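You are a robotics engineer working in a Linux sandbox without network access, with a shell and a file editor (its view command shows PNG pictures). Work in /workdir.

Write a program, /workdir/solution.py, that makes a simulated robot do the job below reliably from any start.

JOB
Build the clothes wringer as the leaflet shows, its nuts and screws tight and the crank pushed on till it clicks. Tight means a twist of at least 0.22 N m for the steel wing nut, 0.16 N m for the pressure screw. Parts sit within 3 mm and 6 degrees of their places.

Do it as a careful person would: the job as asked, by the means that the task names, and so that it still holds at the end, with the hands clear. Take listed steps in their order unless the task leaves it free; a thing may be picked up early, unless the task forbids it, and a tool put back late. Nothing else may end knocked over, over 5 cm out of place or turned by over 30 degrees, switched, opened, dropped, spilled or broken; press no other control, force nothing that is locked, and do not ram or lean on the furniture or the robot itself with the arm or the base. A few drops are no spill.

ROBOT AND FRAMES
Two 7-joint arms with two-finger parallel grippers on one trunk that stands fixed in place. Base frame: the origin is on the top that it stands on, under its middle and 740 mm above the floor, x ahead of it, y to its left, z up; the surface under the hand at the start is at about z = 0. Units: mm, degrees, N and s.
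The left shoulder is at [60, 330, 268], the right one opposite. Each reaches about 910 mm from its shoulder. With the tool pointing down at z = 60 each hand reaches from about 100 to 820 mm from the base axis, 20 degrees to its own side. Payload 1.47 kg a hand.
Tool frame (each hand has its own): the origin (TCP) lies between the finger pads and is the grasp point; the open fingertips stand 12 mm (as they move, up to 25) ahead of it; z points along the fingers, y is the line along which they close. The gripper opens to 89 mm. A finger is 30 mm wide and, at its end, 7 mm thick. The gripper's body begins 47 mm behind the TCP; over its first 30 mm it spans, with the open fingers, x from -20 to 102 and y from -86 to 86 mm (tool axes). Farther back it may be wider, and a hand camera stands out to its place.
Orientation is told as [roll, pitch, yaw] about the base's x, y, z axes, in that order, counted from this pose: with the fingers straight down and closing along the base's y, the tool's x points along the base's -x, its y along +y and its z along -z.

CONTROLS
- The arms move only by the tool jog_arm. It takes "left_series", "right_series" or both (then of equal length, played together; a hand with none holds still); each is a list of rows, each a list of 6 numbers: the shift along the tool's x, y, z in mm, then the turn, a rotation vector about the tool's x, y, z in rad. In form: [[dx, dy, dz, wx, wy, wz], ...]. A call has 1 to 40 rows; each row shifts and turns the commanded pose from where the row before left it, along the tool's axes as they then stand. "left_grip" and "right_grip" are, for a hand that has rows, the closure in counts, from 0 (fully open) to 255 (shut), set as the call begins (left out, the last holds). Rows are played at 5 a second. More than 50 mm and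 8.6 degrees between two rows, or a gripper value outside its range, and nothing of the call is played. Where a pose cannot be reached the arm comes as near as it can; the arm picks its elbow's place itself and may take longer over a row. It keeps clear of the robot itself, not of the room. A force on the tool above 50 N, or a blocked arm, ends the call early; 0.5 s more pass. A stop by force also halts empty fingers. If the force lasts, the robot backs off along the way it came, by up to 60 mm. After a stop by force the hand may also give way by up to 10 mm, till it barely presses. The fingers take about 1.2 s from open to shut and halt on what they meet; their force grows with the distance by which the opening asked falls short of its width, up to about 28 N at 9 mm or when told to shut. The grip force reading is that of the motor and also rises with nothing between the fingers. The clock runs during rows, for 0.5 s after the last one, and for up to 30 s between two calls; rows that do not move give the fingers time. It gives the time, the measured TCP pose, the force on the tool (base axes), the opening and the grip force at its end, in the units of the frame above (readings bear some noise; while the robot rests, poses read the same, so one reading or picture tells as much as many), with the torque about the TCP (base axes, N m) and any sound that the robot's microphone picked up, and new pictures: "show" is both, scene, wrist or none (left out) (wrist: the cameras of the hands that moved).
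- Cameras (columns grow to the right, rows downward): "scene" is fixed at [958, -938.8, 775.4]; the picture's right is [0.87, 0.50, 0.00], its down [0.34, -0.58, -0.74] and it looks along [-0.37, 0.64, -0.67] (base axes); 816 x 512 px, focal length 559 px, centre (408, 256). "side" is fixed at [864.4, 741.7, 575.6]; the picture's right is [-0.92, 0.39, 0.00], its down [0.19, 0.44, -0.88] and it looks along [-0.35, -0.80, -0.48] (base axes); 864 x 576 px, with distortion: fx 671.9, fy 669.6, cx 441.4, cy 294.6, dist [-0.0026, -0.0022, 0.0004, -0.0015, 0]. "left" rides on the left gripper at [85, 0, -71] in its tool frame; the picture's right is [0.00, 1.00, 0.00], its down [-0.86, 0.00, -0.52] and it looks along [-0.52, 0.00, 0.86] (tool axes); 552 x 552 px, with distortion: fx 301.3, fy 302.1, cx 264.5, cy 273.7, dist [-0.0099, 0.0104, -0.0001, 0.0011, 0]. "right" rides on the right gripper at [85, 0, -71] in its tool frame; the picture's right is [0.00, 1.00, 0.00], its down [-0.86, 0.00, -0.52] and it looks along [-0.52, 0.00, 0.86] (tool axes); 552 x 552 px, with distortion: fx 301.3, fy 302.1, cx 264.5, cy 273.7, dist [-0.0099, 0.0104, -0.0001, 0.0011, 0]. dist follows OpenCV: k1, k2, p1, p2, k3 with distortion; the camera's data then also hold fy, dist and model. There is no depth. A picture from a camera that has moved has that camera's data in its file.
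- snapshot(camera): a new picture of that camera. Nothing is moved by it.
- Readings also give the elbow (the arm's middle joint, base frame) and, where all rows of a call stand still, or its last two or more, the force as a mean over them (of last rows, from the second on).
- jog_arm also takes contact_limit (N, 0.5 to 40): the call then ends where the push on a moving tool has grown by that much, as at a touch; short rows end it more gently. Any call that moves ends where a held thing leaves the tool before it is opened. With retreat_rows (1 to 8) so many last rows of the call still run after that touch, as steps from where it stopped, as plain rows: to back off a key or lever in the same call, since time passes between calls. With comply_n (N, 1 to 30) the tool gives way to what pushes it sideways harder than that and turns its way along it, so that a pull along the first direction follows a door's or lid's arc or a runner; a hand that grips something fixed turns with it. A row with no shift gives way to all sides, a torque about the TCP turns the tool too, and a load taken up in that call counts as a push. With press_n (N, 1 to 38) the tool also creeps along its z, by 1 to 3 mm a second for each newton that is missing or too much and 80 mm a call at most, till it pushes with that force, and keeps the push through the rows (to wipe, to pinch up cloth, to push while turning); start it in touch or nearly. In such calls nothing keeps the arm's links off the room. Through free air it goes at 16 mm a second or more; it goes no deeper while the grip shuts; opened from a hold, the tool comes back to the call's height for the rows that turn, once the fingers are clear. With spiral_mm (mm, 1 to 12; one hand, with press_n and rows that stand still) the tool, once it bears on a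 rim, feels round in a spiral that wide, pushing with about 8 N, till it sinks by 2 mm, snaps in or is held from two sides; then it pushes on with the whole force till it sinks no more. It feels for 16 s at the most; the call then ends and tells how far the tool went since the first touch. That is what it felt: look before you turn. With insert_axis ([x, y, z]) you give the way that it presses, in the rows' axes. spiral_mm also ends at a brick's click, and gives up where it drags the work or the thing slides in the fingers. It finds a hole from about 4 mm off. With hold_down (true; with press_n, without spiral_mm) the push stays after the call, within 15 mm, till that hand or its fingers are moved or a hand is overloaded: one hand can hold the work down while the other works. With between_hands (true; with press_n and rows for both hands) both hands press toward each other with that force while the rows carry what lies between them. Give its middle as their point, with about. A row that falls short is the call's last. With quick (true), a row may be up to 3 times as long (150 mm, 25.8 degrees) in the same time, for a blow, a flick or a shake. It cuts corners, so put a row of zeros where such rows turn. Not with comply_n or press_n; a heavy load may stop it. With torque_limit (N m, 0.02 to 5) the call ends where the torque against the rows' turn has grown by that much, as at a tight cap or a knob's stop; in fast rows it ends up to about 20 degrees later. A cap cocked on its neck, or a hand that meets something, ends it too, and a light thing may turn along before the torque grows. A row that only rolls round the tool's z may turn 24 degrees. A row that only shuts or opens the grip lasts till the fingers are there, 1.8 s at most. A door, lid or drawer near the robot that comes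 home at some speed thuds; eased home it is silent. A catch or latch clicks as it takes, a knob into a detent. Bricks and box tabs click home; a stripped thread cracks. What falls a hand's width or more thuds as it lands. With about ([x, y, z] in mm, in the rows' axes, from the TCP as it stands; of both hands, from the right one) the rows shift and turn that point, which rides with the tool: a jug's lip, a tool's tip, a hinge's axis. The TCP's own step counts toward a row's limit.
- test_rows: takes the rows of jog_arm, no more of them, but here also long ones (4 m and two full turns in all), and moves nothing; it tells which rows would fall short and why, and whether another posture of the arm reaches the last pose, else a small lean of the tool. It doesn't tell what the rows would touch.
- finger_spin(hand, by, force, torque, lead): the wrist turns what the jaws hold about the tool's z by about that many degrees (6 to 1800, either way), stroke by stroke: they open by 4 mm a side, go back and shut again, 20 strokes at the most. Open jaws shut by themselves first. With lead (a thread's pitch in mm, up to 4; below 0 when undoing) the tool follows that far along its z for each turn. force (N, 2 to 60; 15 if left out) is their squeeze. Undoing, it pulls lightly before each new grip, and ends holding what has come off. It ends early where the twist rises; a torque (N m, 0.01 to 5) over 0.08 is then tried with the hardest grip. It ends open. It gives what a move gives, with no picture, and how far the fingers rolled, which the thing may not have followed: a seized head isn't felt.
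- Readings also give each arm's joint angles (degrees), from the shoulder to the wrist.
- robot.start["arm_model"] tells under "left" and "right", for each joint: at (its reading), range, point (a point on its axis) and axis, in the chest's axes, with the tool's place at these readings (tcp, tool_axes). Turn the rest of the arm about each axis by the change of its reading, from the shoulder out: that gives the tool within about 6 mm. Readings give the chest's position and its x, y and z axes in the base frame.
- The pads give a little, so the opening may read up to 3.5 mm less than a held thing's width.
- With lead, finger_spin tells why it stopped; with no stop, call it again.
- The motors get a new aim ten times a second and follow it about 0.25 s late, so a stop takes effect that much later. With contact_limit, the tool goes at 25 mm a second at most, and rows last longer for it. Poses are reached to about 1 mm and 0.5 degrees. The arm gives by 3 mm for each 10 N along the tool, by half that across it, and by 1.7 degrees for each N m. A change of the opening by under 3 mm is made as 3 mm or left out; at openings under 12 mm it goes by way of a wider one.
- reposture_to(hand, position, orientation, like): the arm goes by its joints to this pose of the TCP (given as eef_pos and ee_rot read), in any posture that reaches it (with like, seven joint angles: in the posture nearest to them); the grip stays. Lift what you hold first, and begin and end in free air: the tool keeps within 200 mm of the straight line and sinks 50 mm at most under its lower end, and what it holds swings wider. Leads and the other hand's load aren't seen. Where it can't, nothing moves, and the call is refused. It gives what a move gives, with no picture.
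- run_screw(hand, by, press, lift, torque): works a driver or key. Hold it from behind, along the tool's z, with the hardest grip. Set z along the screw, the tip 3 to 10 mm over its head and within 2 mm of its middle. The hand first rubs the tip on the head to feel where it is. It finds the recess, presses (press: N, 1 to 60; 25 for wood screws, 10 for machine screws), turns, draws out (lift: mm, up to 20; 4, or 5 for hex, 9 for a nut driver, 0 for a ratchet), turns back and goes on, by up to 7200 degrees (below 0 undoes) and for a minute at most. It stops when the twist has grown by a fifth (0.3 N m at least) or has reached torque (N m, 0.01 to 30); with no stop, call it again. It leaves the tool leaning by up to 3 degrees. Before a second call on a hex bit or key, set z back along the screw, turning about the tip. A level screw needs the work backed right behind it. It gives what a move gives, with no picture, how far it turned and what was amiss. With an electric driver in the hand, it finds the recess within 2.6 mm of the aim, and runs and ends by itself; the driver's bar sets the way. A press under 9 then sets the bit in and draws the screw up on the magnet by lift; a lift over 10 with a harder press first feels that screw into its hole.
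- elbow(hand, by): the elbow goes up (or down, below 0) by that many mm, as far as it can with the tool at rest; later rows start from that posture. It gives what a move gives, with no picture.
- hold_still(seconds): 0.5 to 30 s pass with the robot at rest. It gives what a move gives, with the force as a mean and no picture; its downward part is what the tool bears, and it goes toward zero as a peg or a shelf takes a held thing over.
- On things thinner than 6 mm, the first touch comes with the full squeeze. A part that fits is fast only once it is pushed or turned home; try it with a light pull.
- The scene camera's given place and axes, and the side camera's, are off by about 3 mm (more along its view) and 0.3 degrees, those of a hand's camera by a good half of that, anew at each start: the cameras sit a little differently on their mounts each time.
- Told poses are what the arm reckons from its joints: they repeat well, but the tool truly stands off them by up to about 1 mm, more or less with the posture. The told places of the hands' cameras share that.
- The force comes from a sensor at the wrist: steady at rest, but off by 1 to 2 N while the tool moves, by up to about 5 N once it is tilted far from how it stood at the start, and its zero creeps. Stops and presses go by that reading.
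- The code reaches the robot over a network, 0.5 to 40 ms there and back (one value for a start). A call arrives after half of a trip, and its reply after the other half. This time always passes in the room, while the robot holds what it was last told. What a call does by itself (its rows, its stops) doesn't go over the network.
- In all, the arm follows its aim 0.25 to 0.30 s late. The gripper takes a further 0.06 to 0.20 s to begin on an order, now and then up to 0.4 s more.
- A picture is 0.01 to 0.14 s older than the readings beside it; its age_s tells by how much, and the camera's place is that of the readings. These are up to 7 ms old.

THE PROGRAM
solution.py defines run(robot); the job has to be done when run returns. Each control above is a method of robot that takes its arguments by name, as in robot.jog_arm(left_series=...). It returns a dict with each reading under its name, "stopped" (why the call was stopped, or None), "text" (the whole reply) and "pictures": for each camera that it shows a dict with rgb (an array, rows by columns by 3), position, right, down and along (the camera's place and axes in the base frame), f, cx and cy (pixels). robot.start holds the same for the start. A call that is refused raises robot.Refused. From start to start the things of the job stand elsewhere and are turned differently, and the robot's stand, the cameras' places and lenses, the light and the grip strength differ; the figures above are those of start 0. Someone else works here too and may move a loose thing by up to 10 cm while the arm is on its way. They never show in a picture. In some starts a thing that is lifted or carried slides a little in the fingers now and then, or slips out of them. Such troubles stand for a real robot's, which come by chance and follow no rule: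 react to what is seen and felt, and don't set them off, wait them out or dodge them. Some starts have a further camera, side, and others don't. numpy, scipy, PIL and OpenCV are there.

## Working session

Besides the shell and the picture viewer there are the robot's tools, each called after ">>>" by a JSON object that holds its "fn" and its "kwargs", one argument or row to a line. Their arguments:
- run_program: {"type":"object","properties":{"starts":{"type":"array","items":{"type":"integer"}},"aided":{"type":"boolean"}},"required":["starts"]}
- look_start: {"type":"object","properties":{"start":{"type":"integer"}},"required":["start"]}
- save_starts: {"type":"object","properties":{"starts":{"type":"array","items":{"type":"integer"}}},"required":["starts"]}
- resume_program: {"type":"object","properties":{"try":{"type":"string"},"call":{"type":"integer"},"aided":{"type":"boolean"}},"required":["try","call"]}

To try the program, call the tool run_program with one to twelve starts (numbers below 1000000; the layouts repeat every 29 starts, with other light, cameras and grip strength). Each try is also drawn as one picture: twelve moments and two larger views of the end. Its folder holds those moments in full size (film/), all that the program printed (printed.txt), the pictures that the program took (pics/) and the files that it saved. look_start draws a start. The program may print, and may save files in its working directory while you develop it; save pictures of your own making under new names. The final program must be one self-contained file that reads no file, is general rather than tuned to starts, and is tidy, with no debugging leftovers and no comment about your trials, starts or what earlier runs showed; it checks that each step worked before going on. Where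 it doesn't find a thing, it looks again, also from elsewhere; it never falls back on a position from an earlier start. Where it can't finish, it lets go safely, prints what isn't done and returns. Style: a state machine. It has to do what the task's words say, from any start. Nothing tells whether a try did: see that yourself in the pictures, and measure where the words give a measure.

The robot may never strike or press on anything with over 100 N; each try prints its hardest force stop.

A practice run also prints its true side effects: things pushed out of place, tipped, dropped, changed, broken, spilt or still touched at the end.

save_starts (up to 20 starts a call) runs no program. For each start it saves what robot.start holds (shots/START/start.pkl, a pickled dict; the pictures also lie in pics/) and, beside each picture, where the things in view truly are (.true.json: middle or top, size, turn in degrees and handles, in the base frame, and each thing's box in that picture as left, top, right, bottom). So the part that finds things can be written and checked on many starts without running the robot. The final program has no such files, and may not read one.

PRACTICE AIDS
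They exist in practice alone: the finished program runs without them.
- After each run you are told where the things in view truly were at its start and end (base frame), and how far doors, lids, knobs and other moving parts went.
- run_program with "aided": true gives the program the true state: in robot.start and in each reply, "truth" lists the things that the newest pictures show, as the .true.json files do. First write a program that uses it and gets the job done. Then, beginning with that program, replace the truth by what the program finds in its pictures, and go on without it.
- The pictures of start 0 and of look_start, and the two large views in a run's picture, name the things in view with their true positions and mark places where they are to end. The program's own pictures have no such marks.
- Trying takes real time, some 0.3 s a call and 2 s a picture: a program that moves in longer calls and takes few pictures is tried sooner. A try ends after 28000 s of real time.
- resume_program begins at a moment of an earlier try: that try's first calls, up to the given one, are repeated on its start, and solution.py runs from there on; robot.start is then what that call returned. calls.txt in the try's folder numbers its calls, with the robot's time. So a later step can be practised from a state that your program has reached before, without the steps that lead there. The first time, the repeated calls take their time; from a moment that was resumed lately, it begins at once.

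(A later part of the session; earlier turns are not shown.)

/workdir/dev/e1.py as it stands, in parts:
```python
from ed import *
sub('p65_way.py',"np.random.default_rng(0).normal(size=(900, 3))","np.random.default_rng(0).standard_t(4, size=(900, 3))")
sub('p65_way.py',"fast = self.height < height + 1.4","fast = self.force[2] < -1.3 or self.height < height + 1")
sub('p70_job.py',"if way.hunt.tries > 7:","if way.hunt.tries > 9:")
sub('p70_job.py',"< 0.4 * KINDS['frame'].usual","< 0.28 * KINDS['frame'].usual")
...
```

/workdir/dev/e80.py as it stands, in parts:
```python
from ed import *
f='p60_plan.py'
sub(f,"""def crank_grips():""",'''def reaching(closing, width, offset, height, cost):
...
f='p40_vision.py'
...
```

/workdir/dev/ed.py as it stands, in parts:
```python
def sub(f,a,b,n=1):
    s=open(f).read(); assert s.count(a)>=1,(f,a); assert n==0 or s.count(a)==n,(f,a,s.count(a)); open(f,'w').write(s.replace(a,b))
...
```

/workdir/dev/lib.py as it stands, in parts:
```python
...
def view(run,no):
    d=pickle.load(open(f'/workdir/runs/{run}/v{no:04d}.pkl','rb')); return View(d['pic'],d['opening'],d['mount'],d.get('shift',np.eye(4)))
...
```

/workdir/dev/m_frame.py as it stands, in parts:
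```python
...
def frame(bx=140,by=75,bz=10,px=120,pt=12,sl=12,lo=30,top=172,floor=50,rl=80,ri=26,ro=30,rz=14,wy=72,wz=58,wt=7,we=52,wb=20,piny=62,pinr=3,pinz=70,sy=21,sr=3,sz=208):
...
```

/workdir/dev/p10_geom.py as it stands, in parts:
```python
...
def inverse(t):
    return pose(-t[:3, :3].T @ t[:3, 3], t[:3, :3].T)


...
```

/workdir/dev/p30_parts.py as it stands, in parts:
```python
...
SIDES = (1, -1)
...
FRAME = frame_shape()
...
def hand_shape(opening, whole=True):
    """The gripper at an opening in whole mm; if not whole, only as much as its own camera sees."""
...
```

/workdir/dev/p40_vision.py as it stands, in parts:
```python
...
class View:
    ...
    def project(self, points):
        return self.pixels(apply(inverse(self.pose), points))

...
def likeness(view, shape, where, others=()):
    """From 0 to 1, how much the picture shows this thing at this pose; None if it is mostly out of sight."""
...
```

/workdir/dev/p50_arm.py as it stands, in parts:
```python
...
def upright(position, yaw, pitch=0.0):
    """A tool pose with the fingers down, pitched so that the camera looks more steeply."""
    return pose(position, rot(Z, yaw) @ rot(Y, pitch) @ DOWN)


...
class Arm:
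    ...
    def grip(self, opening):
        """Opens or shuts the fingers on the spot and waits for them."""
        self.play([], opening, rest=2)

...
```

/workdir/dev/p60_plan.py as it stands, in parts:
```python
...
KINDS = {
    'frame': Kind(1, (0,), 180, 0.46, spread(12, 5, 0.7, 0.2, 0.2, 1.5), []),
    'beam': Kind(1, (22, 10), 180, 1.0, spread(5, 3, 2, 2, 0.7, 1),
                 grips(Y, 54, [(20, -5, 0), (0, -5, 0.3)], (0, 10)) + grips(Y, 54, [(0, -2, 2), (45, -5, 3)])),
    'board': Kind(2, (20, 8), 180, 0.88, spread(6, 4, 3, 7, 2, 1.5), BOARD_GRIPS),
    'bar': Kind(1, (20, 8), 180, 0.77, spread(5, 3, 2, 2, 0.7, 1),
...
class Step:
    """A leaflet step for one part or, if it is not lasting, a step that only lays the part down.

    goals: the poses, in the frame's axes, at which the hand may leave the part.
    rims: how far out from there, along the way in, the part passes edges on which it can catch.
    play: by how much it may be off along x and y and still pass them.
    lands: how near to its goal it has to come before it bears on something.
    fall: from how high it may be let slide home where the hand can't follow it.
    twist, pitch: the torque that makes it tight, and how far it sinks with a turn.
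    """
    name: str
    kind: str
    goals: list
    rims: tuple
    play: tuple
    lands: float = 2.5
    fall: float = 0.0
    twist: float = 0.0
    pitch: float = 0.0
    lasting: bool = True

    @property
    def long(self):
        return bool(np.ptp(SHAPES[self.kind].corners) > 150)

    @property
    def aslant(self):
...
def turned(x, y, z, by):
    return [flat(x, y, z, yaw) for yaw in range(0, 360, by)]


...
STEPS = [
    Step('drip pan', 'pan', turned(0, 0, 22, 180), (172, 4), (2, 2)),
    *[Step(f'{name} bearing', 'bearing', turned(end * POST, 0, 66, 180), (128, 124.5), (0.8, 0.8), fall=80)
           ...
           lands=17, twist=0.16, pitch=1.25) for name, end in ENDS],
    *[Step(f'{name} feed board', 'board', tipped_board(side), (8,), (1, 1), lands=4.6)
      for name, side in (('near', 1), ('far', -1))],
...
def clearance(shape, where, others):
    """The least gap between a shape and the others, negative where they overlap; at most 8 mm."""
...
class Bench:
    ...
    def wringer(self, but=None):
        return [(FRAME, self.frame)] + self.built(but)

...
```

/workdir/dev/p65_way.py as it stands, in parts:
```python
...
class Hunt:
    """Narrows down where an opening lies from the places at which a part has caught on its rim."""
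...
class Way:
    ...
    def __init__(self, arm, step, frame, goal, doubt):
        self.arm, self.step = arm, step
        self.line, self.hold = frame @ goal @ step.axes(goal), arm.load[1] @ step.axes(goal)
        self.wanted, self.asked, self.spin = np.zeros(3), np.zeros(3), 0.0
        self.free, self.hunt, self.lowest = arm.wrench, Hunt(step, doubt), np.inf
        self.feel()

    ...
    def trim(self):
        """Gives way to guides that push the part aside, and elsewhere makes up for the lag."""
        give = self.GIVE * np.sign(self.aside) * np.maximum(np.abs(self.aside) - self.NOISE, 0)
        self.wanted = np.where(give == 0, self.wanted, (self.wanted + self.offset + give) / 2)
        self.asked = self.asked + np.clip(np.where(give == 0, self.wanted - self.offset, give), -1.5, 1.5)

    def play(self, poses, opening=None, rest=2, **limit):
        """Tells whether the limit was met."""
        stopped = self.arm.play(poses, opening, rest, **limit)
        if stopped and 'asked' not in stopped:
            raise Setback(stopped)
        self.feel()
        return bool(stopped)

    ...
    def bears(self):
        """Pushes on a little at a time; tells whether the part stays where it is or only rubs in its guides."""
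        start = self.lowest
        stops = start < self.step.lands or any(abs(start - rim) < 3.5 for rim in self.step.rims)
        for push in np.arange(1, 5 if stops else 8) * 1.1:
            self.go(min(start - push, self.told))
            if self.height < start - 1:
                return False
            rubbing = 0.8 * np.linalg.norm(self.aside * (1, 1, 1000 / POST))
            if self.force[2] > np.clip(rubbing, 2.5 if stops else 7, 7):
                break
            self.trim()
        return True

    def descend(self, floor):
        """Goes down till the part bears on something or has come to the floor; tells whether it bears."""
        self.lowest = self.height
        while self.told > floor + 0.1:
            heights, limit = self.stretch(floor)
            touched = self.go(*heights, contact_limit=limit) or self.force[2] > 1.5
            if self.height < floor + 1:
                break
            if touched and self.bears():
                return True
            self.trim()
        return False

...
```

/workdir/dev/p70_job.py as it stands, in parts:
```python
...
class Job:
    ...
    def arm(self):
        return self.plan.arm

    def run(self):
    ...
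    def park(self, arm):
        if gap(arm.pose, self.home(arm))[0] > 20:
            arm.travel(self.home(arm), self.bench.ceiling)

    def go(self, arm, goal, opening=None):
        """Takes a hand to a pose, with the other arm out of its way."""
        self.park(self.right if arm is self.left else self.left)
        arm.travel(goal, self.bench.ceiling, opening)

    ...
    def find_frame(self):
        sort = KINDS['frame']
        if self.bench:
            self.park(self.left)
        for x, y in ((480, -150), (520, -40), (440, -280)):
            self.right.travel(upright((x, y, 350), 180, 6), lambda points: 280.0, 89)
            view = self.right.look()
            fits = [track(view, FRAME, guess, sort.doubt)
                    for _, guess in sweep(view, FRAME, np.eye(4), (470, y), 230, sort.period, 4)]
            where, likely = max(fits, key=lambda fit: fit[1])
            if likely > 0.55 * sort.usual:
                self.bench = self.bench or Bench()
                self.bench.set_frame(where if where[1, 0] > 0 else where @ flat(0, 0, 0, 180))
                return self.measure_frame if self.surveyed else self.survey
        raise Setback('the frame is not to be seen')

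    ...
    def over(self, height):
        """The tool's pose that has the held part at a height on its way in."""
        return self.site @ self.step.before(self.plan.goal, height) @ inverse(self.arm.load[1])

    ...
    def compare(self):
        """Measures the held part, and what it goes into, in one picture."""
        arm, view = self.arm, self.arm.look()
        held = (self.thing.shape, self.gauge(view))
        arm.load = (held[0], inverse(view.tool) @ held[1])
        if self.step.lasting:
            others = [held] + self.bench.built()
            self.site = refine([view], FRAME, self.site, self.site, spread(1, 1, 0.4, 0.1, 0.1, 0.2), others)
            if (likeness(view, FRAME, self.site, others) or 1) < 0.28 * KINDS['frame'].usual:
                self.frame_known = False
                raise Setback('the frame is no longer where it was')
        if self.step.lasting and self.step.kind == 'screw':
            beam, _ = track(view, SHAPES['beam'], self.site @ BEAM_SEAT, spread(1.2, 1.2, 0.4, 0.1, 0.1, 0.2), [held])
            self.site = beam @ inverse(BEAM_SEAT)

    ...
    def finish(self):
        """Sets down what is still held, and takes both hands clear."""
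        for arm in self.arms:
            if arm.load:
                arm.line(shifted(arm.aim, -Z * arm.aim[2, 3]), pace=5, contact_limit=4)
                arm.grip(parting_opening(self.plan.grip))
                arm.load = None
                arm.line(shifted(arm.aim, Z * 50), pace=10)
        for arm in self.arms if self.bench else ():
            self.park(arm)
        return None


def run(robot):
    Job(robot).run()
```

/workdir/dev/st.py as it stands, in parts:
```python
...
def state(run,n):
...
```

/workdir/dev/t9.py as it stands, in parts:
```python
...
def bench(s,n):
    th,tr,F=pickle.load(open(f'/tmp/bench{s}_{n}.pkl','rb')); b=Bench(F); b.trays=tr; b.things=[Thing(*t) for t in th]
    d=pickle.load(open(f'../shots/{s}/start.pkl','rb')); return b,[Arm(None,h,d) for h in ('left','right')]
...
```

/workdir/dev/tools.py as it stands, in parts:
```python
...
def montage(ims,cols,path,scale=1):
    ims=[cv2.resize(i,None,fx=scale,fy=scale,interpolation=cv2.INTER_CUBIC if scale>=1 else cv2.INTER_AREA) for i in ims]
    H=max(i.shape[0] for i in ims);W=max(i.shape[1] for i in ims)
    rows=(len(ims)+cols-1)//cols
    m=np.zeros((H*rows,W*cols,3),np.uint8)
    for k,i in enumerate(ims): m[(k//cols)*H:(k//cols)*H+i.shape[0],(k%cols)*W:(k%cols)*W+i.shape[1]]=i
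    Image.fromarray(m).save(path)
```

```bash
cd /workdir/dev && sed -i 's/t=\\d+\\] (\\w+)/t=\\d+ r=\\d+\\] (\\w+)/' t78.py && python t78.py
```

```text
/024_start30 ('right', ([-22. , 0. , 25.58]), (1.0), 64.0, 0.0, True, 0) let_go h -1.5 dx [0.29, -0.04] dz [-0.85, 0.0] fr [0.04, 0.5] []
/024_start31 ('right', ([-22. , 0. , 25.58]), (1.0), 64.0, 0.0, True, 0) let_go h -1.2 dx [-0.5, -0.42] dz [-1.71, -0.09] fr [-0.02, 0.35] []
/024_start35 ('right', ([-22. , 0. , 25.58]), (1.0), 64.0, 0.0, True, 0) let_go h -0.6 dx [-0.76, -0.31] dz [-3.24, 0.01] fr [0.43, 0.2] []
/024_start39 ('right', ([-22. , 0. , 25.58]), (1.0), 64.0, 0.0, True, 0) try_beside h 169.1 dx [0.35, -0.01] dz [-0.43, 0.05] fr [0.06, 0.27] [(169.4, -1.1), (169.4, -1.3)]
/024_start42 ('right', ([22. , 0. , 25.58]), (1.0), 64.0, 0.0, True, 0) let_go h -2.1 dx [-0.22, 0.01] dz [-0.86, -0.12] fr [-0.29, -0.67] []
/024_start47 ('right', ([22. , 0. , 25.58]), (1.0), 64.0, 0.0, True, 0) let_go h -1.4 dx [0.84, 0.66] dz [-1.09, -0.04] fr [0.28, 0.15] []
/024_start48 ('right', ([-22. , 0. , 25.58]), (1.0), 64.0, 0.0, True, 0) let_go h -1.7 dx [-0.26, -0.38] dz [-1.05, 0.01] fr [-0.16, -0.57] []
/024_start54 ('right', ([-22. , 0. , 25.58]), (1.0), 64.0, 0.0, True, 0) let_go h -2.0 dx [-0.27, -0.33] dz [-1.75, 0.07] fr [0.29, -1.01] []
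/024_start55 ('right', ([-22. , 0. , 25.58]), (1.0), 64.0, 0.0, True, 0) let_go h -1.6 dx [0.11, -0.14] dz [-1.22, -0.12] fr [0.25, 0.32] []
/024_start56 ('right', ([-22. , 0. , 25.58]), (1.0), 64.0, 0.0, True, 0) let_go h -2.0 dx [-1.23, -0.72] dz [-1.39, -0.17] fr [0.01, -0.58] []
s/025_start2 ('right', ([-15. , 23.8 , 24.34]), (4.0), 15.5, 0.0, True, 0) let_go h -0.1 dx [-0.0, 0.0] dz [0.53, 0.02] fr [0.03, 0.37] []
/025_start37 ('left', ([-22. , 0. , 26.08]), (1.0), 64.0, 0.0, True, 0) let_go h -2.0 dx [-0.6, -0.57] dz [-2.26, -0.0] fr [-0.35, 0.55] []
s/025_start4 ('right', ([ 55. , -23.8 , 27.84]), (7.0), 15.5, 0.0, False, 0) let_go h 0.9 dx [0.0, 0.0] dz [-0.52, 0.05] fr [] []
/025_start44 ('right', ([-22. , 0. , 26.08]), (1.0), 64.0, 0.0, True, 0) let_go h -1.6 dx [-0.16, -0.16] dz [-1.21, -0.06] fr [0.07, -0.78] []
s/025_start6 ('right', ([-15. , 23.8 , 27.84]), (5.0), 15.5, 0.0, True, 0) let_go h -1.8 dx [-0.0, -0.0] dz [-1.08, -0.38] fr [0.32, 0.04] []
026_start116 ('right', ([-22. , 0. , 26.08]), (1.0), 64.0, 0.0, True, 0) let_go h -1.0 dx [-0.42, -0.18] dz [0.03, 0.02] fr [-0.13, -0.47] []
026_start119 ('right', ([22. , 0. , 21.58]), (0.0), 60.0, 0.0, True, 0) try_beside h 6.2 dx [0.09, 0.38] dz [-1.47, 0.06] fr [0.23, 0.66] [(168.4, 0.9), (168.4, 1.7)]
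026_start120 ('right', ([22. , 0. , 26.08]), (1.0), 64.0, 0.0, True, 0) try_beside h 11.6 dx [0.72, 0.62] dz [-1.46, -0.04] fr [-0.09, 0.48] [(168.6, 1.0), (19.3, 2.1)]
026_start121 ('right', ([-22. , 0. , 26.08]), (1.0), 64.0, 0.0, True, 0) let_go h -1.5 dx [-0.02, -0.38] dz [-1.38, 0.04] fr [0.46, 0.34] []
026_start123 ('left', ([-22. , 0. , 26.08]), (1.0), 64.0, 0.0, True, 0) try_beside h 10.5 dx [-0.22, -0.02] dz [-2.01, -0.07] fr [0.22, -0.29] [(162.6, -2.8), (162.3, -2.2)]
026_start125 ('right', ([-22. , 0. , 26.08]), (1.0), 64.0, 0.0, True, 0) let_go h -1.2 dx [-0.28, -0.51] dz [-1.23, -0.06] fr [0.37, 0.25] []
026_start127 ('right', ([-22. , 0. , 26.08]), (1.0), 64.0, 0.0, True, 0) let_go h -1.9 dx [-0.36, -0.31] dz [-2.42, -0.03] fr [0.08, -0.58] []
026_start132 ('right', ([-22. , 0. , 26.08]), (1.0), 64.0, 0.0, True, 0) let_go h -1.3 dx [-0.24, -0.39] dz [0.08, 0.0] fr [0.12, -0.88] []
026_start133 ('right', ([-22. , 0. , 26.08]), (1.0), 64.0, 0.0, True, 0) let_go h -1.5 dx [-0.38, -0.38] dz [-1.33, -0.02] fr [0.22, 0.58] []
026_start138 ('right', ([-22. , 0. , 26.08]), (1.0), 60.0, 0.0, True, 0) let_go h -1.6 dx [0.36, 0.07] dz [-1.18, 0.12] fr [0.02, -0.06] []
026_start144 ('right', ([-22. , 0. , 26.08]), (1.0), 64.0, 0.0, True, 0) let_go h -1.8 dx [-0.45, -0.24] dz [-0.86, -0.01] fr [-0.44, -0.58] []
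```

```bash
cd /workdir/dev && cat t75.py; python t75.py 2>&1 | tail -50
```

```text
import re,glob,collections
n=0
for f in sorted(glob.glob('/workdir/runs/0[012]*_start*/log.txt')):
    L=open(f).read().split('\n'); st=''; takes=collections.Counter()
    for i,l in enumerate(L):
        m=re.match(r'\[(\d+) t=(\d+).*?\] (\w+): (.*?) (\(|$)',l)
        if m: st=(m.group(1),m.group(3),m.group(4))
        if l.startswith('   #') and 'left the tool' in l: print(f[14:25],st,re.search(r'row \d+',l).group(0),'thud' in l, next((re.sub(r'np.float64','',x)[:110] for x in L[i:i+12] if 'took in' in x),''))
        if l.startswith('Setback') and ('no longer' in l or 'slid' in l): print('      ',f[14:25],st,l[9:])
       016_start4/ ('519', 'try_beside', 'left pressure screw') the left pressure screw has slid in the fingers
016_start4/ ('622', 'carry', 'far feed board') row 17 False     took in [('board', 1.19, [528.0, -632.0, 21.0])] missing []
016_start4/ ('639', 'recover', 'far feed board') row 1 False     took in [('board', 1.21, [535.0, -634.0, 21.0])] missing []
016_start5/ ('686', 'take', 'near feed board') row 2 False     took in [('board', 1.16, [522.0, 212.0, 22.0])] missing []
016_start7/ ('59', 'carry', 'right bearing') row 7 False     took in [('bearing', 1.14, [573.0, -453.0, 14.0])] missing []
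016_start7/ ('320', 'take', 'right wing nut') row 4 False     took in [('nut', 1.38, [663.0, -217.0, 4.0])] missing []
       016_start9/ ('498', 'try_beside', 'left pressure screw') the left pressure screw has slid in the fingers
       016_start9/ ('549', 'try_beside', 'left pressure screw') the left pressure screw has slid in the fingers
016_start9/ ('760', 'take', 'near feed board') row 1 False     took in [('board', 1.17, [536.0, 198.0, 22.0])] missing []
       018_start26 ('128', 'carry', 'near feed board') the frame is no longer where it was
       019_start12 ('50', 'approach', 'right bearing') the bearing is no longer where it was
019_start12 ('651', 'take', 'near feed board') row 4 False     took in [('board', 1.19, [530.0, 222.0, 20.0])] missing []
019_start12 ('686', 'take', 'far feed board') row 4 False     took in [('board', 1.05, [467.0, -661.0, 22.0])] missing []
       019_start18 ('71', 'approach', 'left bearing') the bearing is no longer where it was
       019_start19 ('79', 'approach', 'left bearing') the bearing is no longer where it was
       019_start20 ('214', 'try_beside', 'crank roller') the crank roller has slid in the fingers
019_start20 ('745', 'take', 'far feed board') row 4 False     took in [('board', 0.6, [610.0, -617.0, 25.0])] missing []
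019_start20 ('748', 'recover', 'far feed board') row 1 False     took in [('board', 0.6, [610.0, -617.0, 25.0])] missing []
       019_start21 ('59', 'try_beside', 'drip pan') the drip pan has slid in the fingers
       019_start24 ('163', 'approach', 'right saddle') the saddle is no longer where it was
021_start26 ('126', 'take', 'near feed board') row 4 False     took in [('board', 1.19, [527.0, 229.0, 22.0])] missing []
021_start26 ('160', 'carry', 'far feed board') row 4 False     took in [('board', 1.07, [476.0, -662.0, 21.0])] missing []
021_start3/ ('84', 'carry', 'far feed board') row 5 False     took in [('board', 1.13, [543.0, -624.0, 20.0])] missing []
       024_start31 ('244', 'approach', 'left spring') the spring is no longer where it was
       024_start35 ('295', 'try_beside', 'top beam') the top beam has slid in the fingers
024_start37 ('34', 'carry', 'drip pan') row 9 True     took in [('pan', 1.04, [513.0, 199.0, 14.0])] missing []
       024_start37 ('57', 'approach', 'drip pan') the pan is no longer where it was
       024_start44 ('27', 'approach', 'drip pan') the pan is no longer where it was
024_start48 ('266', 'carry', 'top beam') row 4 False     took in [('beam', 0.97, [524.0, 142.0, 22.0])] missing []
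024_start48 ('278', 'take', 'top beam') row 4 False     took in [('beam', 1.07, [524.0, 142.0, 22.0])] missing []
024_start48 ('317', 'carry', 'right wing nut') row 1 False     took in [('nut', 1.4, [660.0, -320.0, 4.0])] missing []
024_start48 ('460', 'take', 'right pressure screw') row 4 False     took in [('screw', 1.59, [607.0, -254.0, 4.0])] missing []
025_start8/ ('60', 'carry', 'drip pan') row 6 True     took in [('bar', 1.06, [519.0, 271.0, 20.0])] missing ['spring']
026_start11 ('250', 'take', 'pressure bar') row 4 False     took in [('bar', 0.96, [530.0, 116.0, 20.0])] missing []
       026_start11 ('69', 'try_beside', 'drip pan') the drip pan has slid in the fingers
       026_start12 ('65', 'try_beside', 'drip pan') the drip pan has slid in the fingers
       026_start12 ('250', 'approach', 'left spring') the spring is no longer where it was
       026_start12 ('26', 'approach', 'drip pan') the pan is no longer where it was
026_start12 ('314', 'carry', 'right wing nut') row 5 False     took in [('nut', 1.46, [668.0, -318.0, 4.0])] missing []
       026_start12 ('608', 'carry', 'near feed board') the frame is no longer where it was
       026_start12 ('637', 'carry', 'near feed board') the frame is no longer where it was
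       026_start12 ('78', 'try_beside', 'drip pan') the drip pan has slid in the fingers
       026_start12 ('128', 'try_beside', 'drip pan') the drip pan has slid in the fingers
026_start12 ('476', 'take', 'left wing nut') row 3 False     took in [('nut', 1.51, [661.0, -159.0, 4.0])] missing []
       026_start12 ('240', 'approach', 'left spring') the spring is no longer where it was
       026_start12 ('572', 'carry', 'near feed board') the frame is no longer where it was
026_start13 ('34', 'carry', 'drip pan') row 6 False     took in [('pan', 1.18, [523.0, 4.0, 14.0])] missing []
026_start13 ('598', 'take', 'left pressure screw') row 4 False     took in [('screw', 1.66, [617.0, -267.0, 4.0])] missing []
026_start14 ('513', 'carry', 'left pressure screw') row 5 False     took in [('screw', 0.71, [610.0, -310.0, 4.0])] missing []
       026_start14 ('518', 'approach', 'left pressure screw') the screw is no longer where it was
```

```bash
cd /workdir/dev && python - <<'E'
from ed import *
sub('p60_plan.py',"(8,), (1, 1), lands=4.6)","(8,), (1, 1), lands=3)")
sub('p60_plan.py',"""    Step('drip pan', 'pan', turned(0, 0, 22, 180), (172, 4), (2, 2)),""","""    Step('drip pan', 'pan', turned(0, 0, 22, 180), (172, 167, 4), (2, 2), sway=1.6),""")
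sub('p60_plan.py',"""    twist, pitch: the torque""","""    sway: how far it is swayed lengthwise once it has entered, to find guides on which it must not drag.
    twist, pitch: the torque""")
sub('p60_plan.py',"""    fall: float = 0.0
""","""    fall: float = 0.0
    sway: float = 0.0
""")
sub('p65_way.py',"""        self.free, self.hunt, self.lowest = arm.wrench, Hunt(step, doubt), np.inf
""","""        self.free, self.hunt, self.lowest, self.centred = arm.wrench, Hunt(step, doubt), np.inf, not step.sway
""")
sub('p65_way.py',"""    def descend(self, floor):""","""    def centre(self):
        \"\"\"Sways the part toward both ends, and keeps it off a guide that it meets there.\"\"\"
        middle, height = self.wanted[0], self.told
        for side in SIDES:
            self.asked[0] = middle + side * self.step.sway
            self.go(height)
            if side * self.force[0] < -self.NOISE[0]:
                middle = self.offset[0] - side * self.step.play[0]
        self.wanted[0], self.asked[0], self.centred = middle, middle, True
        self.go(height)

    def descend(self, floor):""")
sub('p65_way.py',"""                return True
            self.trim()
        return False

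    def step_aside""","""                return True
            if not self.centred and self.height < self.step.rims[0] - 6:
                self.centre()
            self.trim()
        return False

    def step_aside""")
sub('p70_job.py',"""            if (likeness(view, FRAME, self.site, others) or 1) < 0.28 * KINDS['frame'].usual:
""","""            likely = None if self.step.kind == 'board' else likeness(view, FRAME, self.site, others)
            if (likely or 1) < 0.28 * KINDS['frame'].usual:
""")
sub('p70_job.py',"""        for arm in self.arms if self.bench else ():
            self.park(arm)
        return None""","""        if self.bench:
            # At its usual place of rest, the left arm may touch the leaflet with its shoulder.
            self.go(self.left, upright((520, 90, 380), 180))
        return None""")
E
cat p20_shape.py; cat show.py lib.py st.py; grep -n "took in\|Setback\|^\[5[0-9][0-9] " /workdir/runs/026_start144/log.txt | tail -40 | cut -c1-200
```

```text
# ---------------------------------------------------------------- solid models

class Prism:
    """A convex outline, drawn in the two axes that follow `axis`, pulled out along it."""

    def __init__(self, outline, axis, low, high, paint=None):
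        outline = np.asarray(outline, float)
        side = np.roll(outline, -1, 0) - outline
        if np.sum(outline[:, 0] * side[:, 1] - outline[:, 1] * side[:, 0]) < 0:
            outline = outline[::-1]
            side = np.roll(outline, -1, 0) - outline
        self.along, self.across = np.eye(3)[axis], np.eye(3)[[(axis + 1) % 3, (axis + 2) % 3]]
        self.low, self.high, self.paint = min(low, high), max(low, high), paint
        self.ring = outline @ self.across
        self.walls = unit(np.c_[side[:, 1], -side[:, 0]]) @ self.across
        self.normals = np.vstack([self.walls, -self.along, self.along])
        self.offsets = np.r_[np.sum(self.walls * self.ring, 1), -self.low, self.high]
        self.corners = np.vstack([self.ring + self.along * self.low, self.ring + self.along * self.high])

    def edges(self, spacing):
        """Rows of a point, the piece of edge that it stands for and the normals of the faces that meet there."""
        count = len(self.ring)
        for i in range(count):
            j = (i + 1) % count
            yield self.line(i, i + count, self.walls[i - 1], self.walls[i], spacing)
            yield self.line(i, j, self.walls[i], -self.along, spacing)
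            yield self.line(i + count, j + count, self.walls[i], self.along, spacing)

    def line(self, i, j, first, second, spacing):
        a, b = self.corners[i], self.corners[j]
        length = np.linalg.norm(b - a)
        count = max(1, int(round(length / min(spacing, max(length / 5, 1.5)))))
        points = a + np.outer((np.arange(count) + 0.5) / count, b - a)
        return np.hstack([points, np.tile(np.r_[(b - a) / count, first, second], (count, 1))])

    def outline(self, eye, spacing):
        return np.zeros((0, 12))

    def inner(self):
        """Points well inside, more of them in a larger solid."""
        middle, size = self.corners.mean(0), np.sort(np.ptp(self.corners, axis=0))
        count = int(np.clip(size[1] * size[2] / 120, 2, 40))
        mix = np.random.default_rng(0).dirichlet(np.full(len(self.corners), 1.5 / len(self.corners)), count)
        return middle + 0.7 * (mix @ self.corners - middle)


class Cylinder(Prism):
    def __init__(self, centre, radius, axis, low, high, paint=None, rims=(True, True)):
        angles = np.arange(16) * np.pi / 8
        super().__init__(np.asarray(centre) + radius * np.c_[np.cos(angles), np.sin(angles)], axis, low, high, paint)
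        self.centre, self.radius, self.rims = np.asarray(centre, float) @ self.across, radius, rims

    def edges(self, spacing):
        for height, sign, shown in zip((self.low, self.high), (-1, 1), self.rims):
            if shown:
                yield circle(self.centre + self.along * height, self.radius, self.along * sign, self.across)

    def outline(self, eye, spacing):
        """The two lines along which the round wall turns away from the eye."""
        toward = eye - self.centre - self.along * (eye @ self.along)
        sine = min(self.radius / max(np.linalg.norm(toward), 1e-6), 0.999)
        toward = unit(toward)
        length = self.high - self.low
        count = max(2, int(round(length / min(spacing, max(length / 5, 1.5)))))
        heights = self.low + (np.arange(count) + 0.5) / count * length
        rows = []
        for sign in (-1, 1):
            out = toward * sine + sign * np.cross(self.along, toward) * np.sqrt(1 - sine ** 2)
            points = self.centre + out * self.radius + np.outer(heights, self.along)
            rows.append(np.hstack([points, np.tile(np.r_[self.along * length / count, out, toward], (count, 1))]))
        return np.vstack(rows)


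def circle(centre, radius, normal, across, hole=False):
    count = int(np.clip(radius * 3, 12, 24))
    angles = (np.arange(count) + 0.5) * 2 * np.pi / count
    out = np.c_[np.cos(angles), np.sin(angles)] @ across
    face = np.tile(normal, (count, 1))
    pieces = np.cross(face, out) * 2 * np.pi * radius / count
    return np.hstack([centre + radius * out, pieces, face if hole else out, face])


def box(xs, ys, zs, paint=None):
    return Prism([(xs[0], ys[0]), (xs[1], ys[0]), (xs[1], ys[1]), (xs[0], ys[1])], 2, zs[0], zs[1], paint)


def hole(x, y, z, radius, facing=1):
    return circle(np.array([x, y, z], float), radius, Z * facing, np.eye(3)[:2], hole=True)


def ring_of(paint, radius, z):
    return [(paint, rot(Z, angle) @ (radius, 0, z)) for angle in range(30, 360, 60)]


class Shape:
    """A union of convex solids, with points along its true edges, which may be rounded, and spots of paint."""

    def __init__(self, solids, marks=(), spacing=8.0, rounding=0.0, spots=()):
        self.solids, self.spacing, self.rounding = solids, spacing, rounding
        self.normals = np.vstack([s.normals for s in self.solids])
        self.offsets = np.concatenate([s.offsets for s in self.solids])
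        self.starts = np.cumsum([0] + [len(s.offsets) for s in self.solids[:-1]])
        self.corners = np.vstack([s.corners for s in self.solids])
        self.low, self.high = self.corners.min(0), self.corners.max(0)
        rows = np.vstack([edge for s in solids for edge in s.edges(spacing)])
        self.skin = np.vstack([self.corners, rows[:, :3]] + [s.outline(eye, spacing)[:, :3] for s in solids
                                                            for eye in 1e4 * np.eye(3)])
        filled = sum(self.contains(rows[:, :3] + 0.4 * (a * rows[:, 6:9] + b * rows[:, 9:]), 0.0).astype(int)
                     for a, b in ((1, 1), (1, -1), (-1, 1)))
        concave = filled == 2
        rows[concave, 6:] = np.tile(rows[concave, 6:9], 2)
        self.rows = np.vstack([rows[filled % 2 == 0], *marks])
        painted = [(s.paint, point) for s in solids if s.paint for point in s.inner()] + list(spots)
        self.paints = np.array([paint for paint, _ in painted])
        self.inner = np.array([point for _, point in painted]).reshape(-1, 3)

    def depth(self, points):
        """How far each point lies outside the shape, by the nearest face plane; negative inside."""
        return np.maximum.reduceat(points @ self.normals.T - self.offsets, self.starts, axis=1).min(1)

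    def contains(self, points, margin):
        return self.depth(points) < margin

    def blocks(self, eye, points, margin=-0.25):
        """Whether the shape, grown by the margin, stands between the eye and each point."""
        rate = (points - eye) @ self.normals.T
        room = self.offsets + margin - self.normals @ eye
        cross = room / np.where(np.abs(rate) < 1e-9, 1e-9, rate)
        enter = np.maximum.reduceat(np.where(rate <= -1e-9, cross, 0.0), self.starts, axis=1)
        leave = np.minimum.reduceat(np.where(rate > -1e-9, cross, 1.0), self.starts, axis=1)
        return (enter < np.minimum(leave, 1.0)).any(1)

    def seen(self, eye):
        """Points and tangents of the edges that face an eye given in the shape's own axes."""
        rows = np.vstack([self.rows] + [s.outline(eye, self.spacing) for s in self.solids])
        points, tangents, first, second = np.split(rows, 4, axis=1)
        sight, middle = unit(eye - points), first + second
        facing = np.c_[np.sum(sight * first, 1), np.sum(sight * second, 1)]
        grazed = unit(np.cross(tangents, sight))
        grazed *= np.sign(np.sum(grazed * middle, 1, keepdims=True))
        inset = np.where(facing.min(1, keepdims=True) > 0.2, unit(middle), grazed)
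        inset -= middle / (1 + np.sum(first * second, 1, keepdims=True))
        inset[(np.arange(len(rows)) >= len(self.rows)) | np.all(first == second, 1)] = 0
        shown = facing.max(1) > 0.08
        shown[shown] = ~self.blocks(eye, points[shown])
        return (points + self.rounding * inset)[shown], tangents[shown]
from lib import *
import argparse
a=argparse.ArgumentParser(); a.add_argument('items',nargs='+'); a.add_argument('-s',type=float,default=1); a.add_argument('-m',type=float); a.add_argument('-c',type=int,default=3); a.add_argument('-p',action='store_true'); a=a.parse_args()
ims=[]
for it in a.items:
    r,ns=it.split(':')
    for n in ns.split(','): ims.append(shown(r,int(n),a.s,a.m,a.p))
montage(ims,a.c,'/workdir/pics/m.png')
import glob,pickle,time,os
for _f in sorted(glob.glob('/workdir/dev/p[0-9][0-9]_*.py')): exec(compile(open(_f).read(),_f,'exec'))
from tools import montage
def mk(shot,mount=np.eye(4)): return View(shot['pic'],shot['read'][shot['cam']+'_grip_width'],mount,np.eye(4))
def draw(v,items,scale=2,margin=None,others=()):
    im=cv2.resize(v.rgb.clip(0,255).astype(np.uint8),None,fx=scale,fy=scale,interpolation=cv2.INTER_CUBIC); al=[]
    for k,(sh,T) in enumerate(items):
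        P,_=v.edges(sh,T,others); uv=v.project(apply(T,P)); al.append(uv)
        for u in uv: cv2.circle(im,tuple(((u+.5)*scale*8-4).round().astype(int)),8,[(255,0,255),(0,255,255),(255,255,0)][k%3],-1,cv2.LINE_AA,3)
    al=np.vstack(al) if al else []
    if len(al) and margin is not None:
        a=np.maximum((al.min(0)-margin)*scale,0).astype(int); b=((al.max(0)+margin)*scale).astype(int); im=im[a[1]:b[1],a[0]:b[0]]
    return im
np.set_printoptions(precision=2,suppress=True,linewidth=160)
def view(run,no):
    d=pickle.load(open(f'/workdir/runs/{run}/v{no:04d}.pkl','rb')); return View(d['pic'],d['opening'],d['mount'],d.get('shift',np.eye(4)))
def fits(run): return pickle.load(open(f'/workdir/runs/{run}/fits.pkl','rb'))
def shown(run,no,scale=2,margin=None,plain=False):
    v=view(run,no); im=cv2.resize(v.rgb.clip(0,255).astype(np.uint8),None,fx=scale,fy=scale,interpolation=cv2.INTER_CUBIC); al=[]
    for k,f in enumerate([f for f in fits(run) if f['no']==no and f['kind'] in SHAPES]):
        P,_=v.edges(SHAPES[f['kind']],f['where'],[(SHAPES[a],b) for a,b in f['others'] if a in SHAPES]); uv=v.project(apply(f['where'],P))
        if f['kind']!='frame' or not al: al.append(uv)
        if not plain:
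          for u in uv: cv2.circle(im,tuple(((u+.5)*scale*8-4).round().astype(int)),8,[(255,0,255),(0,255,255),(255,255,0)][k%3],-1,cv2.LINE_AA,3)
    al=np.vstack(al) if al else []
    if len(al) and margin is not None:
        a=np.maximum((al.min(0)-margin)*scale,0).astype(int); b=((al.max(0)+margin)*scale).astype(int); im=im[a[1]:b[1],a[0]:b[0]]
    cv2.putText(im,f'{run[4:]} {no}',(3,14),0,.5,(255,255,0),1)
    return im
from lib import *
def _unplain(o,m):
    if isinstance(o, dict) and '__view' in o: return view(m['run'],int(o['__view'][-8:-4])) if os.path.exists(f"/workdir/runs/{m['run']}/v{o['__view'][-8:-4]}.pkl") else None
    if isinstance(o, dict) and '__cls' in o:
        if id(o) not in m:
            x = object.__new__(globals()[o['__cls']]); m[id(o)] = x
            vars(x).update({k: _unplain(v,m) for k, v in o.items() if k != '__cls'})
        return m[id(o)]
    if isinstance(o, dict): return {k: _unplain(v,m) for k, v in o.items()}
    if isinstance(o, (list, tuple)): return type(o)(_unplain(v,m) for v in o)
    return o
def state(run,n):
    raw=pickle.load(open(f'/workdir/runs/{run}/s{n:04d}.pkl','rb')); d=_unplain(raw,{'run':run})
    class R: start=d['readings']; Refused=KeyError
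    job=Job(R)
    for k, v in d['job'].items():
        if isinstance(v, tuple) and v and isinstance(v[0], str) and v[0] in ('Plan', 'Way'):
            o = object.__new__(globals()[v[0]]); vars(o).update(v[2], arm=getattr(job, v[1])); v = o
        setattr(job, k, v)
    job.todo = [s for s in STEPS if s.name in d['todo']]
    for a in job.arms:
        vars(a).update(d['arms'][a.side]); a.load = a.load and (SHAPES[a.load[0]], a.load[1])
    return job
594:Setback: the right arm did not arrive: stopped in row 5 (right hand): the held thing left the tool; the commanded pose is now the measured one
595:[514 t=1081 r=5642] recover: left pressure screw 
596:[516 t=1083 r=5649] search: left pressure screw 
598:    took in [('screw', 0.71, [610.0, -310.0, 4.0])] missing []
599:[518 t=1087 r=5660] choose: left pressure screw 
600:[518 t=1087 r=5660] approach: left pressure screw ('right', array([ 0. ,  0. , 60.7]), 0.0, 21.4, 0.0, True, 0)
606:Setback: the screw is no longer where it was
607:[522 t=1092 r=5678] recover: left pressure screw 
608:[525 t=1096 r=5690] search: left pressure screw 
609:    took in [] missing ['screw']
610:[527 t=1098 r=5698] choose: left pressure screw 
611:[527 t=1098 r=5698] search: left pressure screw 
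612:    took in [] missing ['screw']
613:[529 t=1101 r=5708] choose: left pressure screw 
614:[529 t=1101 r=5708] search: left pressure screw 
615:    took in [] missing ['screw']
616:[531 t=1106 r=5726] choose: left pressure screw 
617:[531 t=1106 r=5726] search: left pressure screw 
618:    took in [] missing ['screw']
619:[534 t=1114 r=5750] choose: left pressure screw 
620:[534 t=1114 r=5750] search: left pressure screw 
621:    took in [] missing ['screw']
622:[537 t=1123 r=5774] choose: left pressure screw 
623:[537 t=1123 r=5774] search: left pressure screw 
624:    took in [] missing ['screw']
625:[539 t=1126 r=5785] choose: left pressure screw 
626:[539 t=1126 r=5785] search: left pressure screw 
627:    took in [] missing ['screw']
628:[541 t=1129 r=5796] choose: left pressure screw 
629:[541 t=1129 r=5796] search: left pressure screw 
630:    took in [] missing ['screw']
631:[543 t=1134 r=5814] choose: left pressure screw 
632:[543 t=1134 r=5814] search: left pressure screw 
633:    took in [] missing ['screw']
634:[546 t=1141 r=5837] choose: left pressure screw 
635:[546 t=1141 r=5837] search: left pressure screw 
637:    took in [] missing ['screw']
638:[550 t=1150 r=5866] choose: left pressure screw 
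639:[550 t=1150 r=5866] search: left pressure screw 
641:[550 t=1150 r=5866] finish: left pressure screw 
```

```bash
cd /workdir/dev && python - <<'E'
from lib import *
ims=[]
def crop(run,no,p,half=50,scale=4):
    v=view(run,no); u=v.project(np.array([p],float))[0].round().astype(int)
    im=np.pad(v.rgb.clip(0,255).astype(np.uint8),((200,200),(200,200),(0,0)))[u[1]+200-half:u[1]+200+half,u[0]+200-half:u[0]+200+half]
    im=cv2.resize(im,(400,400),interpolation=cv2.INTER_CUBIC); cv2.putText(im,f'{run[4:]} {no}',(3,14),0,.5,(255,255,0),1); return im
import os
for n in (518,520,522,527,529):
    if os.path.exists(f'/workdir/runs/026_start144/v{n:04d}.pkl'): ims.append(crop('026_start144',n,(607,-320,12),70))
print([f[-8:-4] for f in sorted(glob.glob('/workdir/runs/025_start8/v*.pkl'))])
montage(ims,3,'/workdir/pics/m.png')
E
grep -n "spring" /workdir/runs/025_start8/log.txt | head -30 | cut -c1-200
```

```text
['0006', '0009', '0011', '0013', '0015', '0018', '0020', '0022', '0024', '0026', '0029', '0031', '0039', '0042', '0044', '0052', '0055', '0057', '0065', '0067', '0069', '0074', '0076', '0088', '0090', '0097', '0099', '0110', '0112', '0117', '0119', '0133', '0135', '0140', '0143', '0162']
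30:    fit v24 spring d [ 0.05 -0.02 -0.    0.   -0.   -0.  ] like 0.62
31:    fit v24 spring d [ 0.34  0.4  -0.   -0.    0.    0.  ] like 0.43
32:    took in [('beam', 1.05, [518.0, 342.0, 22.0]), ('board', 1.09, [517.0, 415.0, 20.0]), ('bar', 0.87, [519.0, 273.0, 20.0]), ('pan', np.float64(1.03), [520.0, 205.0, 14.0]), ('crank', 1.04, [614.
34:FORCED spring [ 292.21 -210.81    0.  ]
36:    fit v29 spring d [-2.61 -0.79  0.33  0.11 -0.25  0.  ] like 0.50
37:    fit v29 spring d [-0.27  0.11 -0.11  0.06  0.   -0.  ] like 0.37
38:    fit v29 spring d [-0.09  0.75  0.   -0.   -0.   -0.  ] like 0.40
39:    fit v31 spring d [ 0.37  0.37 -1.34 -0.18  0.1  -0.  ] like 0.63
40:    fit v31 spring d [-0.06 -0.73 -0.43 -0.   -0.02 -0.  ] like 0.55
41:    fit v31 spring d [-0.03  0.08 -0.   -0.   -0.   -0.  ] like 0.55
42:    TRUTH spring in frame [   9.1 -164.6   15.6] yaw 91.0 tilt 0 minus mine [-1.3  0.7 12. ] frame err [-1.2 -0.2] 87.1
44:Setback: the fingers shut to 0.0 mm on the spring
47:    took in [] missing ['spring']
49:FORCED spring [611.1  -10.05   4.  ]
51:    fit v42 spring d [ 0.67 -0.45 -0.47  0.04  0.02  0.  ] like 0.67
52:    fit v42 spring d [ 0.34 -0.31 -1.23 -0.03  0.03  0.  ] like 0.66
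53:    fit v42 spring d [-0.17  0.08 -0.02 -0.    0.    0.  ] like 0.64
54:    fit v44 spring d [ 0.17 -0.14 -0.49  0.02 -0.04  0.  ] like 0.71
55:    fit v44 spring d [ 0.21 -0.12 -1.74 -0.05 -0.05 -0.  ] like 0.69
56:    fit v44 spring d [-0.35  0.09 -0.02 -0.   -0.   -0.  ] like 0.69
57:    TRUTH spring in frame [  13.1 -224.4   15.6] yaw 91.0 tilt 0 minus mine [-1.4  0.5 12. ] frame err [-1.2 -0.2] 87.1
59:Setback: the fingers shut to 0.0 mm on the spring
62:    fit v52 spring d [ 0.05  0.06 -0.01 -0.    0.01  0.  ] like 0.69
63:    took in [('spring', 1.12, [673.0, -10.0, 4.0])] missing ['spring']
81:    took in [('bar', 1.06, [519.0, 271.0, 20.0])] missing ['spring']
```

View /workdir/pics/m.png

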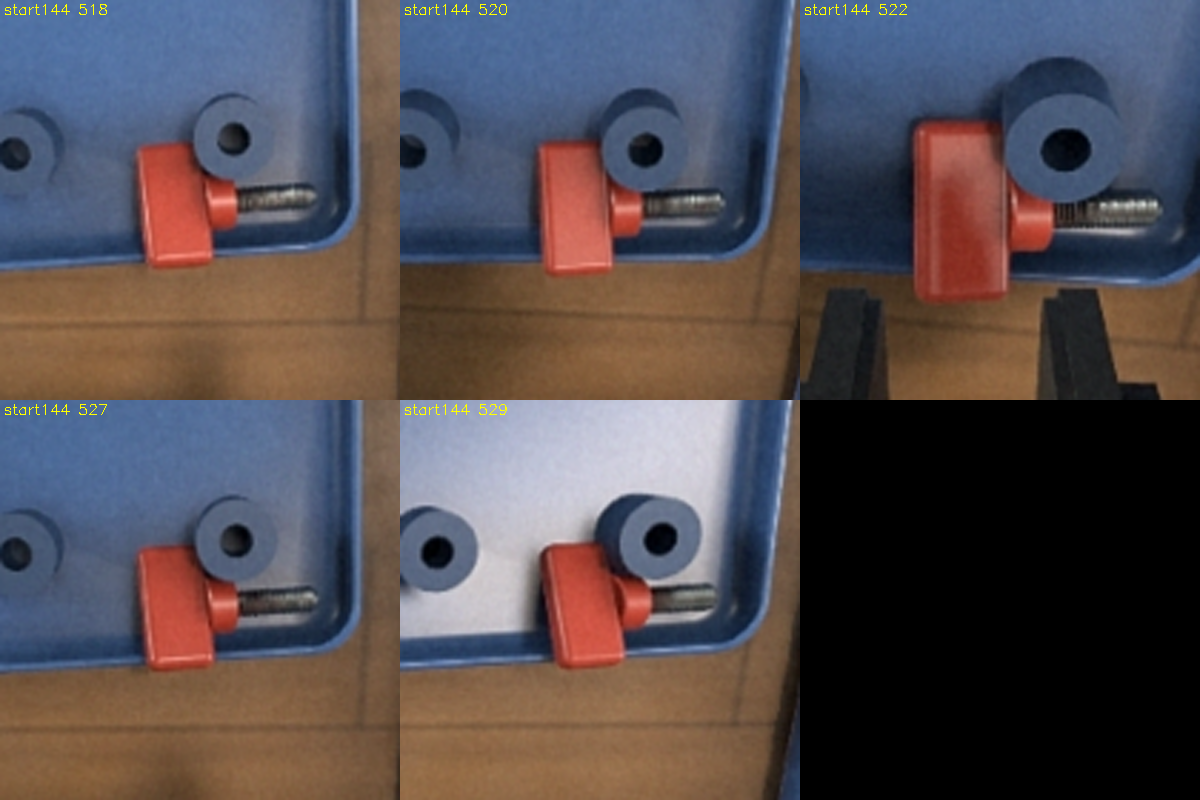

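```bash
cd /workdir/dev && cat > t79.py <<'E'
from st import *
import st,re,collections
st.view=lambda *a:None
out=collections.defaultdict(list)
for d in sorted(glob.glob('/workdir/runs/02[46]_start*')):
    run=d.split('/')[-1]; prev=None
    for l in open(d+'/log.txt'):
        m=re.match(r'\[(\d+) t=\d+ r=\d+\] (\w+): ',l)
        if not m: continue
        if m[2]=='insert' and prev=='carry':
            try: j=state(run,int(m[1]))
            except Exception as e: prev=m[2]; continue
            if j.step.lasting and j.arm.load:
                tool=j.over(j.plan.release); tool=j.bench.frame@inverse(j.site)@tool
                c=clearance(hand_shape(int(round(j.plan.grip.width))),tool,j.bench.wringer())
                out[j.step.kind].append((round(c,1),run[4:],int(m[1])))
        prev=m[2]
for k,v in out.items(): print(k,len(v),sorted(v)[:5])
E
timeout 550 python t79.py
```

```text
pan 26 [(-1.7, 'start123', 144), (-1.1, 'start123', 94), (0.3, 'start120', 81), (2.3, 'start119', 85), (6.2, 'start121', 50)]
bearing 44 [(0.6, 'start132', 68), (1.3, 'start123', 203), (1.6, 'start39', 71), (1.6, 'start48', 64), (2.0, 'start132', 95)]
plain roller 22 [(8.0, 'start116', 121), (8.0, 'start119', 155), (8.0, 'start120', 149), (8.0, 'start121', 120), (8.0, 'start123', 224)]
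crank roller 22 [(0.5, 'start116', 150), (1.1, 'start39', 202), (1.4, 'start125', 157), (1.4, 'start48', 136), (1.7, 'start132', 157)]
saddle 44 [(-0.7, 'start54', 180), (-0.4, 'start48', 161), (-0.3, 'start121', 193), (-0.2, 'start120', 221), (-0.2, 'start125', 208)]
spring 44 [(-1.9, 'start116', 236), (-1.0, 'start133', 237), (-0.9, 'start121', 252), (-0.3, 'start119', 266), (0.3, 'start116', 216)]
bar 22 [(8.0, 'start116', 274), (8.0, 'start119', 319), (8.0, 'start120', 294), (8.0, 'start121', 273), (8.0, 'start123', 365)]
beam 23 [(8.0, 'start116', 300), (8.0, 'start119', 347), (8.0, 'start120', 324), (8.0, 'start121', 298), (8.0, 'start123', 392)]
nut 44 [(0.8, 'start31', 335), (1.5, 'start125', 345), (1.6, 'start119', 369), (2.2, 'start144', 303), (2.4, 'start35', 398)]
screw 43 [(8.0, 'start116', 451), (8.0, 'start116', 520), (8.0, 'start119', 505), (8.0, 'start119', 572), (8.0, 'start120', 480)]
board 43 [(-0.9, 'start132', 820), (-0.6, 'start132', 711), (0.4, 'start48', 618), (0.6, 'start123', 733), (0.8, 'start48', 658)]
crank 20 [(4.3, 'start127', 653), (4.6, 'start39', 723), (4.6, 'start47', 717), (5.3, 'start133', 650), (5.5, 'start30', 717)]
```

```bash
cd /workdir/dev && python - <<'E'
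from lib import *
ims=[]
def crop(run,no,p,half=50,scale=4):
    v=view(run,no); u=v.project(np.array([p],float))[0].round().astype(int)
    im=np.pad(v.rgb.clip(0,255).astype(np.uint8),((400,400),(400,400),(0,0)))[u[1]+400-half:u[1]+400+half,u[0]+400-half:u[0]+400+half]
    im=cv2.resize(im,(400,400),interpolation=cv2.INTER_CUBIC); cv2.putText(im,f'{run[4:]} {no}',(3,14),0,.5,(255,255,0),1); return im
for n in (39,42,44,52): ims.append(crop('025_start8',n,(640,-10,12),80))
for n in (24,): ims.append(crop('026_start144',n,(610,-290,20),60))
v=view('026_start144',529)
ims.append(crop('026_start144',529,(610,-290,20),60))
montage(ims,3,'/workdir/pics/m.png')
E
cat p10_geom.py
```

```text
"""Builds the clothes wringer in the leaflet's order, with two arms and the cameras on their hands.

The parts are found by fitting solid models of them to the edges in the pictures. Each one is measured
again in the hand, brought to its place, put in by feel and looked at afterwards. The class Job at the
end of the file is the state machine. Lengths are in mm, angles in degrees, forces in N and torques in N m.
"""
import contextlib
import functools
import itertools
import re
from dataclasses import dataclass

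import cv2
import numpy as np
from scipy import fft
from scipy.spatial.transform import Rotation

X, Y, Z = np.eye(3)
DOWN = np.diag([-1.0, 1.0, -1.0])


# ---------------------------------------------------------------- poses

def rot(axis, degrees):
    return Rotation.from_rotvec(np.radians(degrees) * np.asarray(axis, float)).as_matrix()


def pose(position=(0, 0, 0), rotation=None):
    result = np.eye(4)
    result[:3, 3] = position
    if rotation is not None:
        result[:3, :3] = rotation
    return result


def flat(x, y, z, yaw):
    return pose((x, y, z), rot(Z, yaw))


def inverse(t):
    return pose(-t[:3, :3].T @ t[:3, 3], t[:3, :3].T)


def apply(t, points):
    return np.asarray(points, float) @ t[:3, :3].T + t[:3, 3]


def shifted(t, offset):
    return pose(t[:3, 3] + offset, t[:3, :3])


def twist(step):
    """The pose for a small shift (mm) and turn (rad)."""
    return pose(step[:3], Rotation.from_rotvec(step[3:]).as_matrix())


def untwist(t):
    return np.r_[t[:3, 3], Rotation.from_matrix(t[:3, :3]).as_rotvec()]


def yaw_of(t):
    return float(np.degrees(np.arctan2(t[1, 0], t[0, 0])))


def tilt_of(t):
    return float(np.degrees(np.arccos(np.clip(t[2, 2], -1, 1))))


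def wrap(degrees, period=360.0):
    return (degrees + period / 2) % period - period / 2


def gap(a, b):
    """Distance (mm) and angle (degrees) between two poses."""
    step = untwist(inverse(a) @ b)
    return float(np.linalg.norm(step[:3])), float(np.degrees(np.linalg.norm(step[3:])))


def unit(v):
    v = np.asarray(v, float)
    return v / np.maximum(np.linalg.norm(v, axis=-1, keepdims=True), 1e-9)Traceback (most recent call last):
  File "<stdin>", line 8, in <module>
  File "<stdin>", line 4, in crop
  File "/workdir/dev/lib.py", line 16, in view
    d=pickle.load(open(f'/workdir/runs/{run}/v{no:04d}.pkl','rb')); return View(d['pic'],d['opening'],d['mount'],d.get('shift',np.eye(4)))
                  ~~~~^^^^^^^^^^^^^^^^^^^^^^^^^^^^^^^^^^^^^^^^^^^
FileNotFoundError: [Errno 2] No such file or directory: '/workdir/runs/026_start144/v0024.pkl'
```

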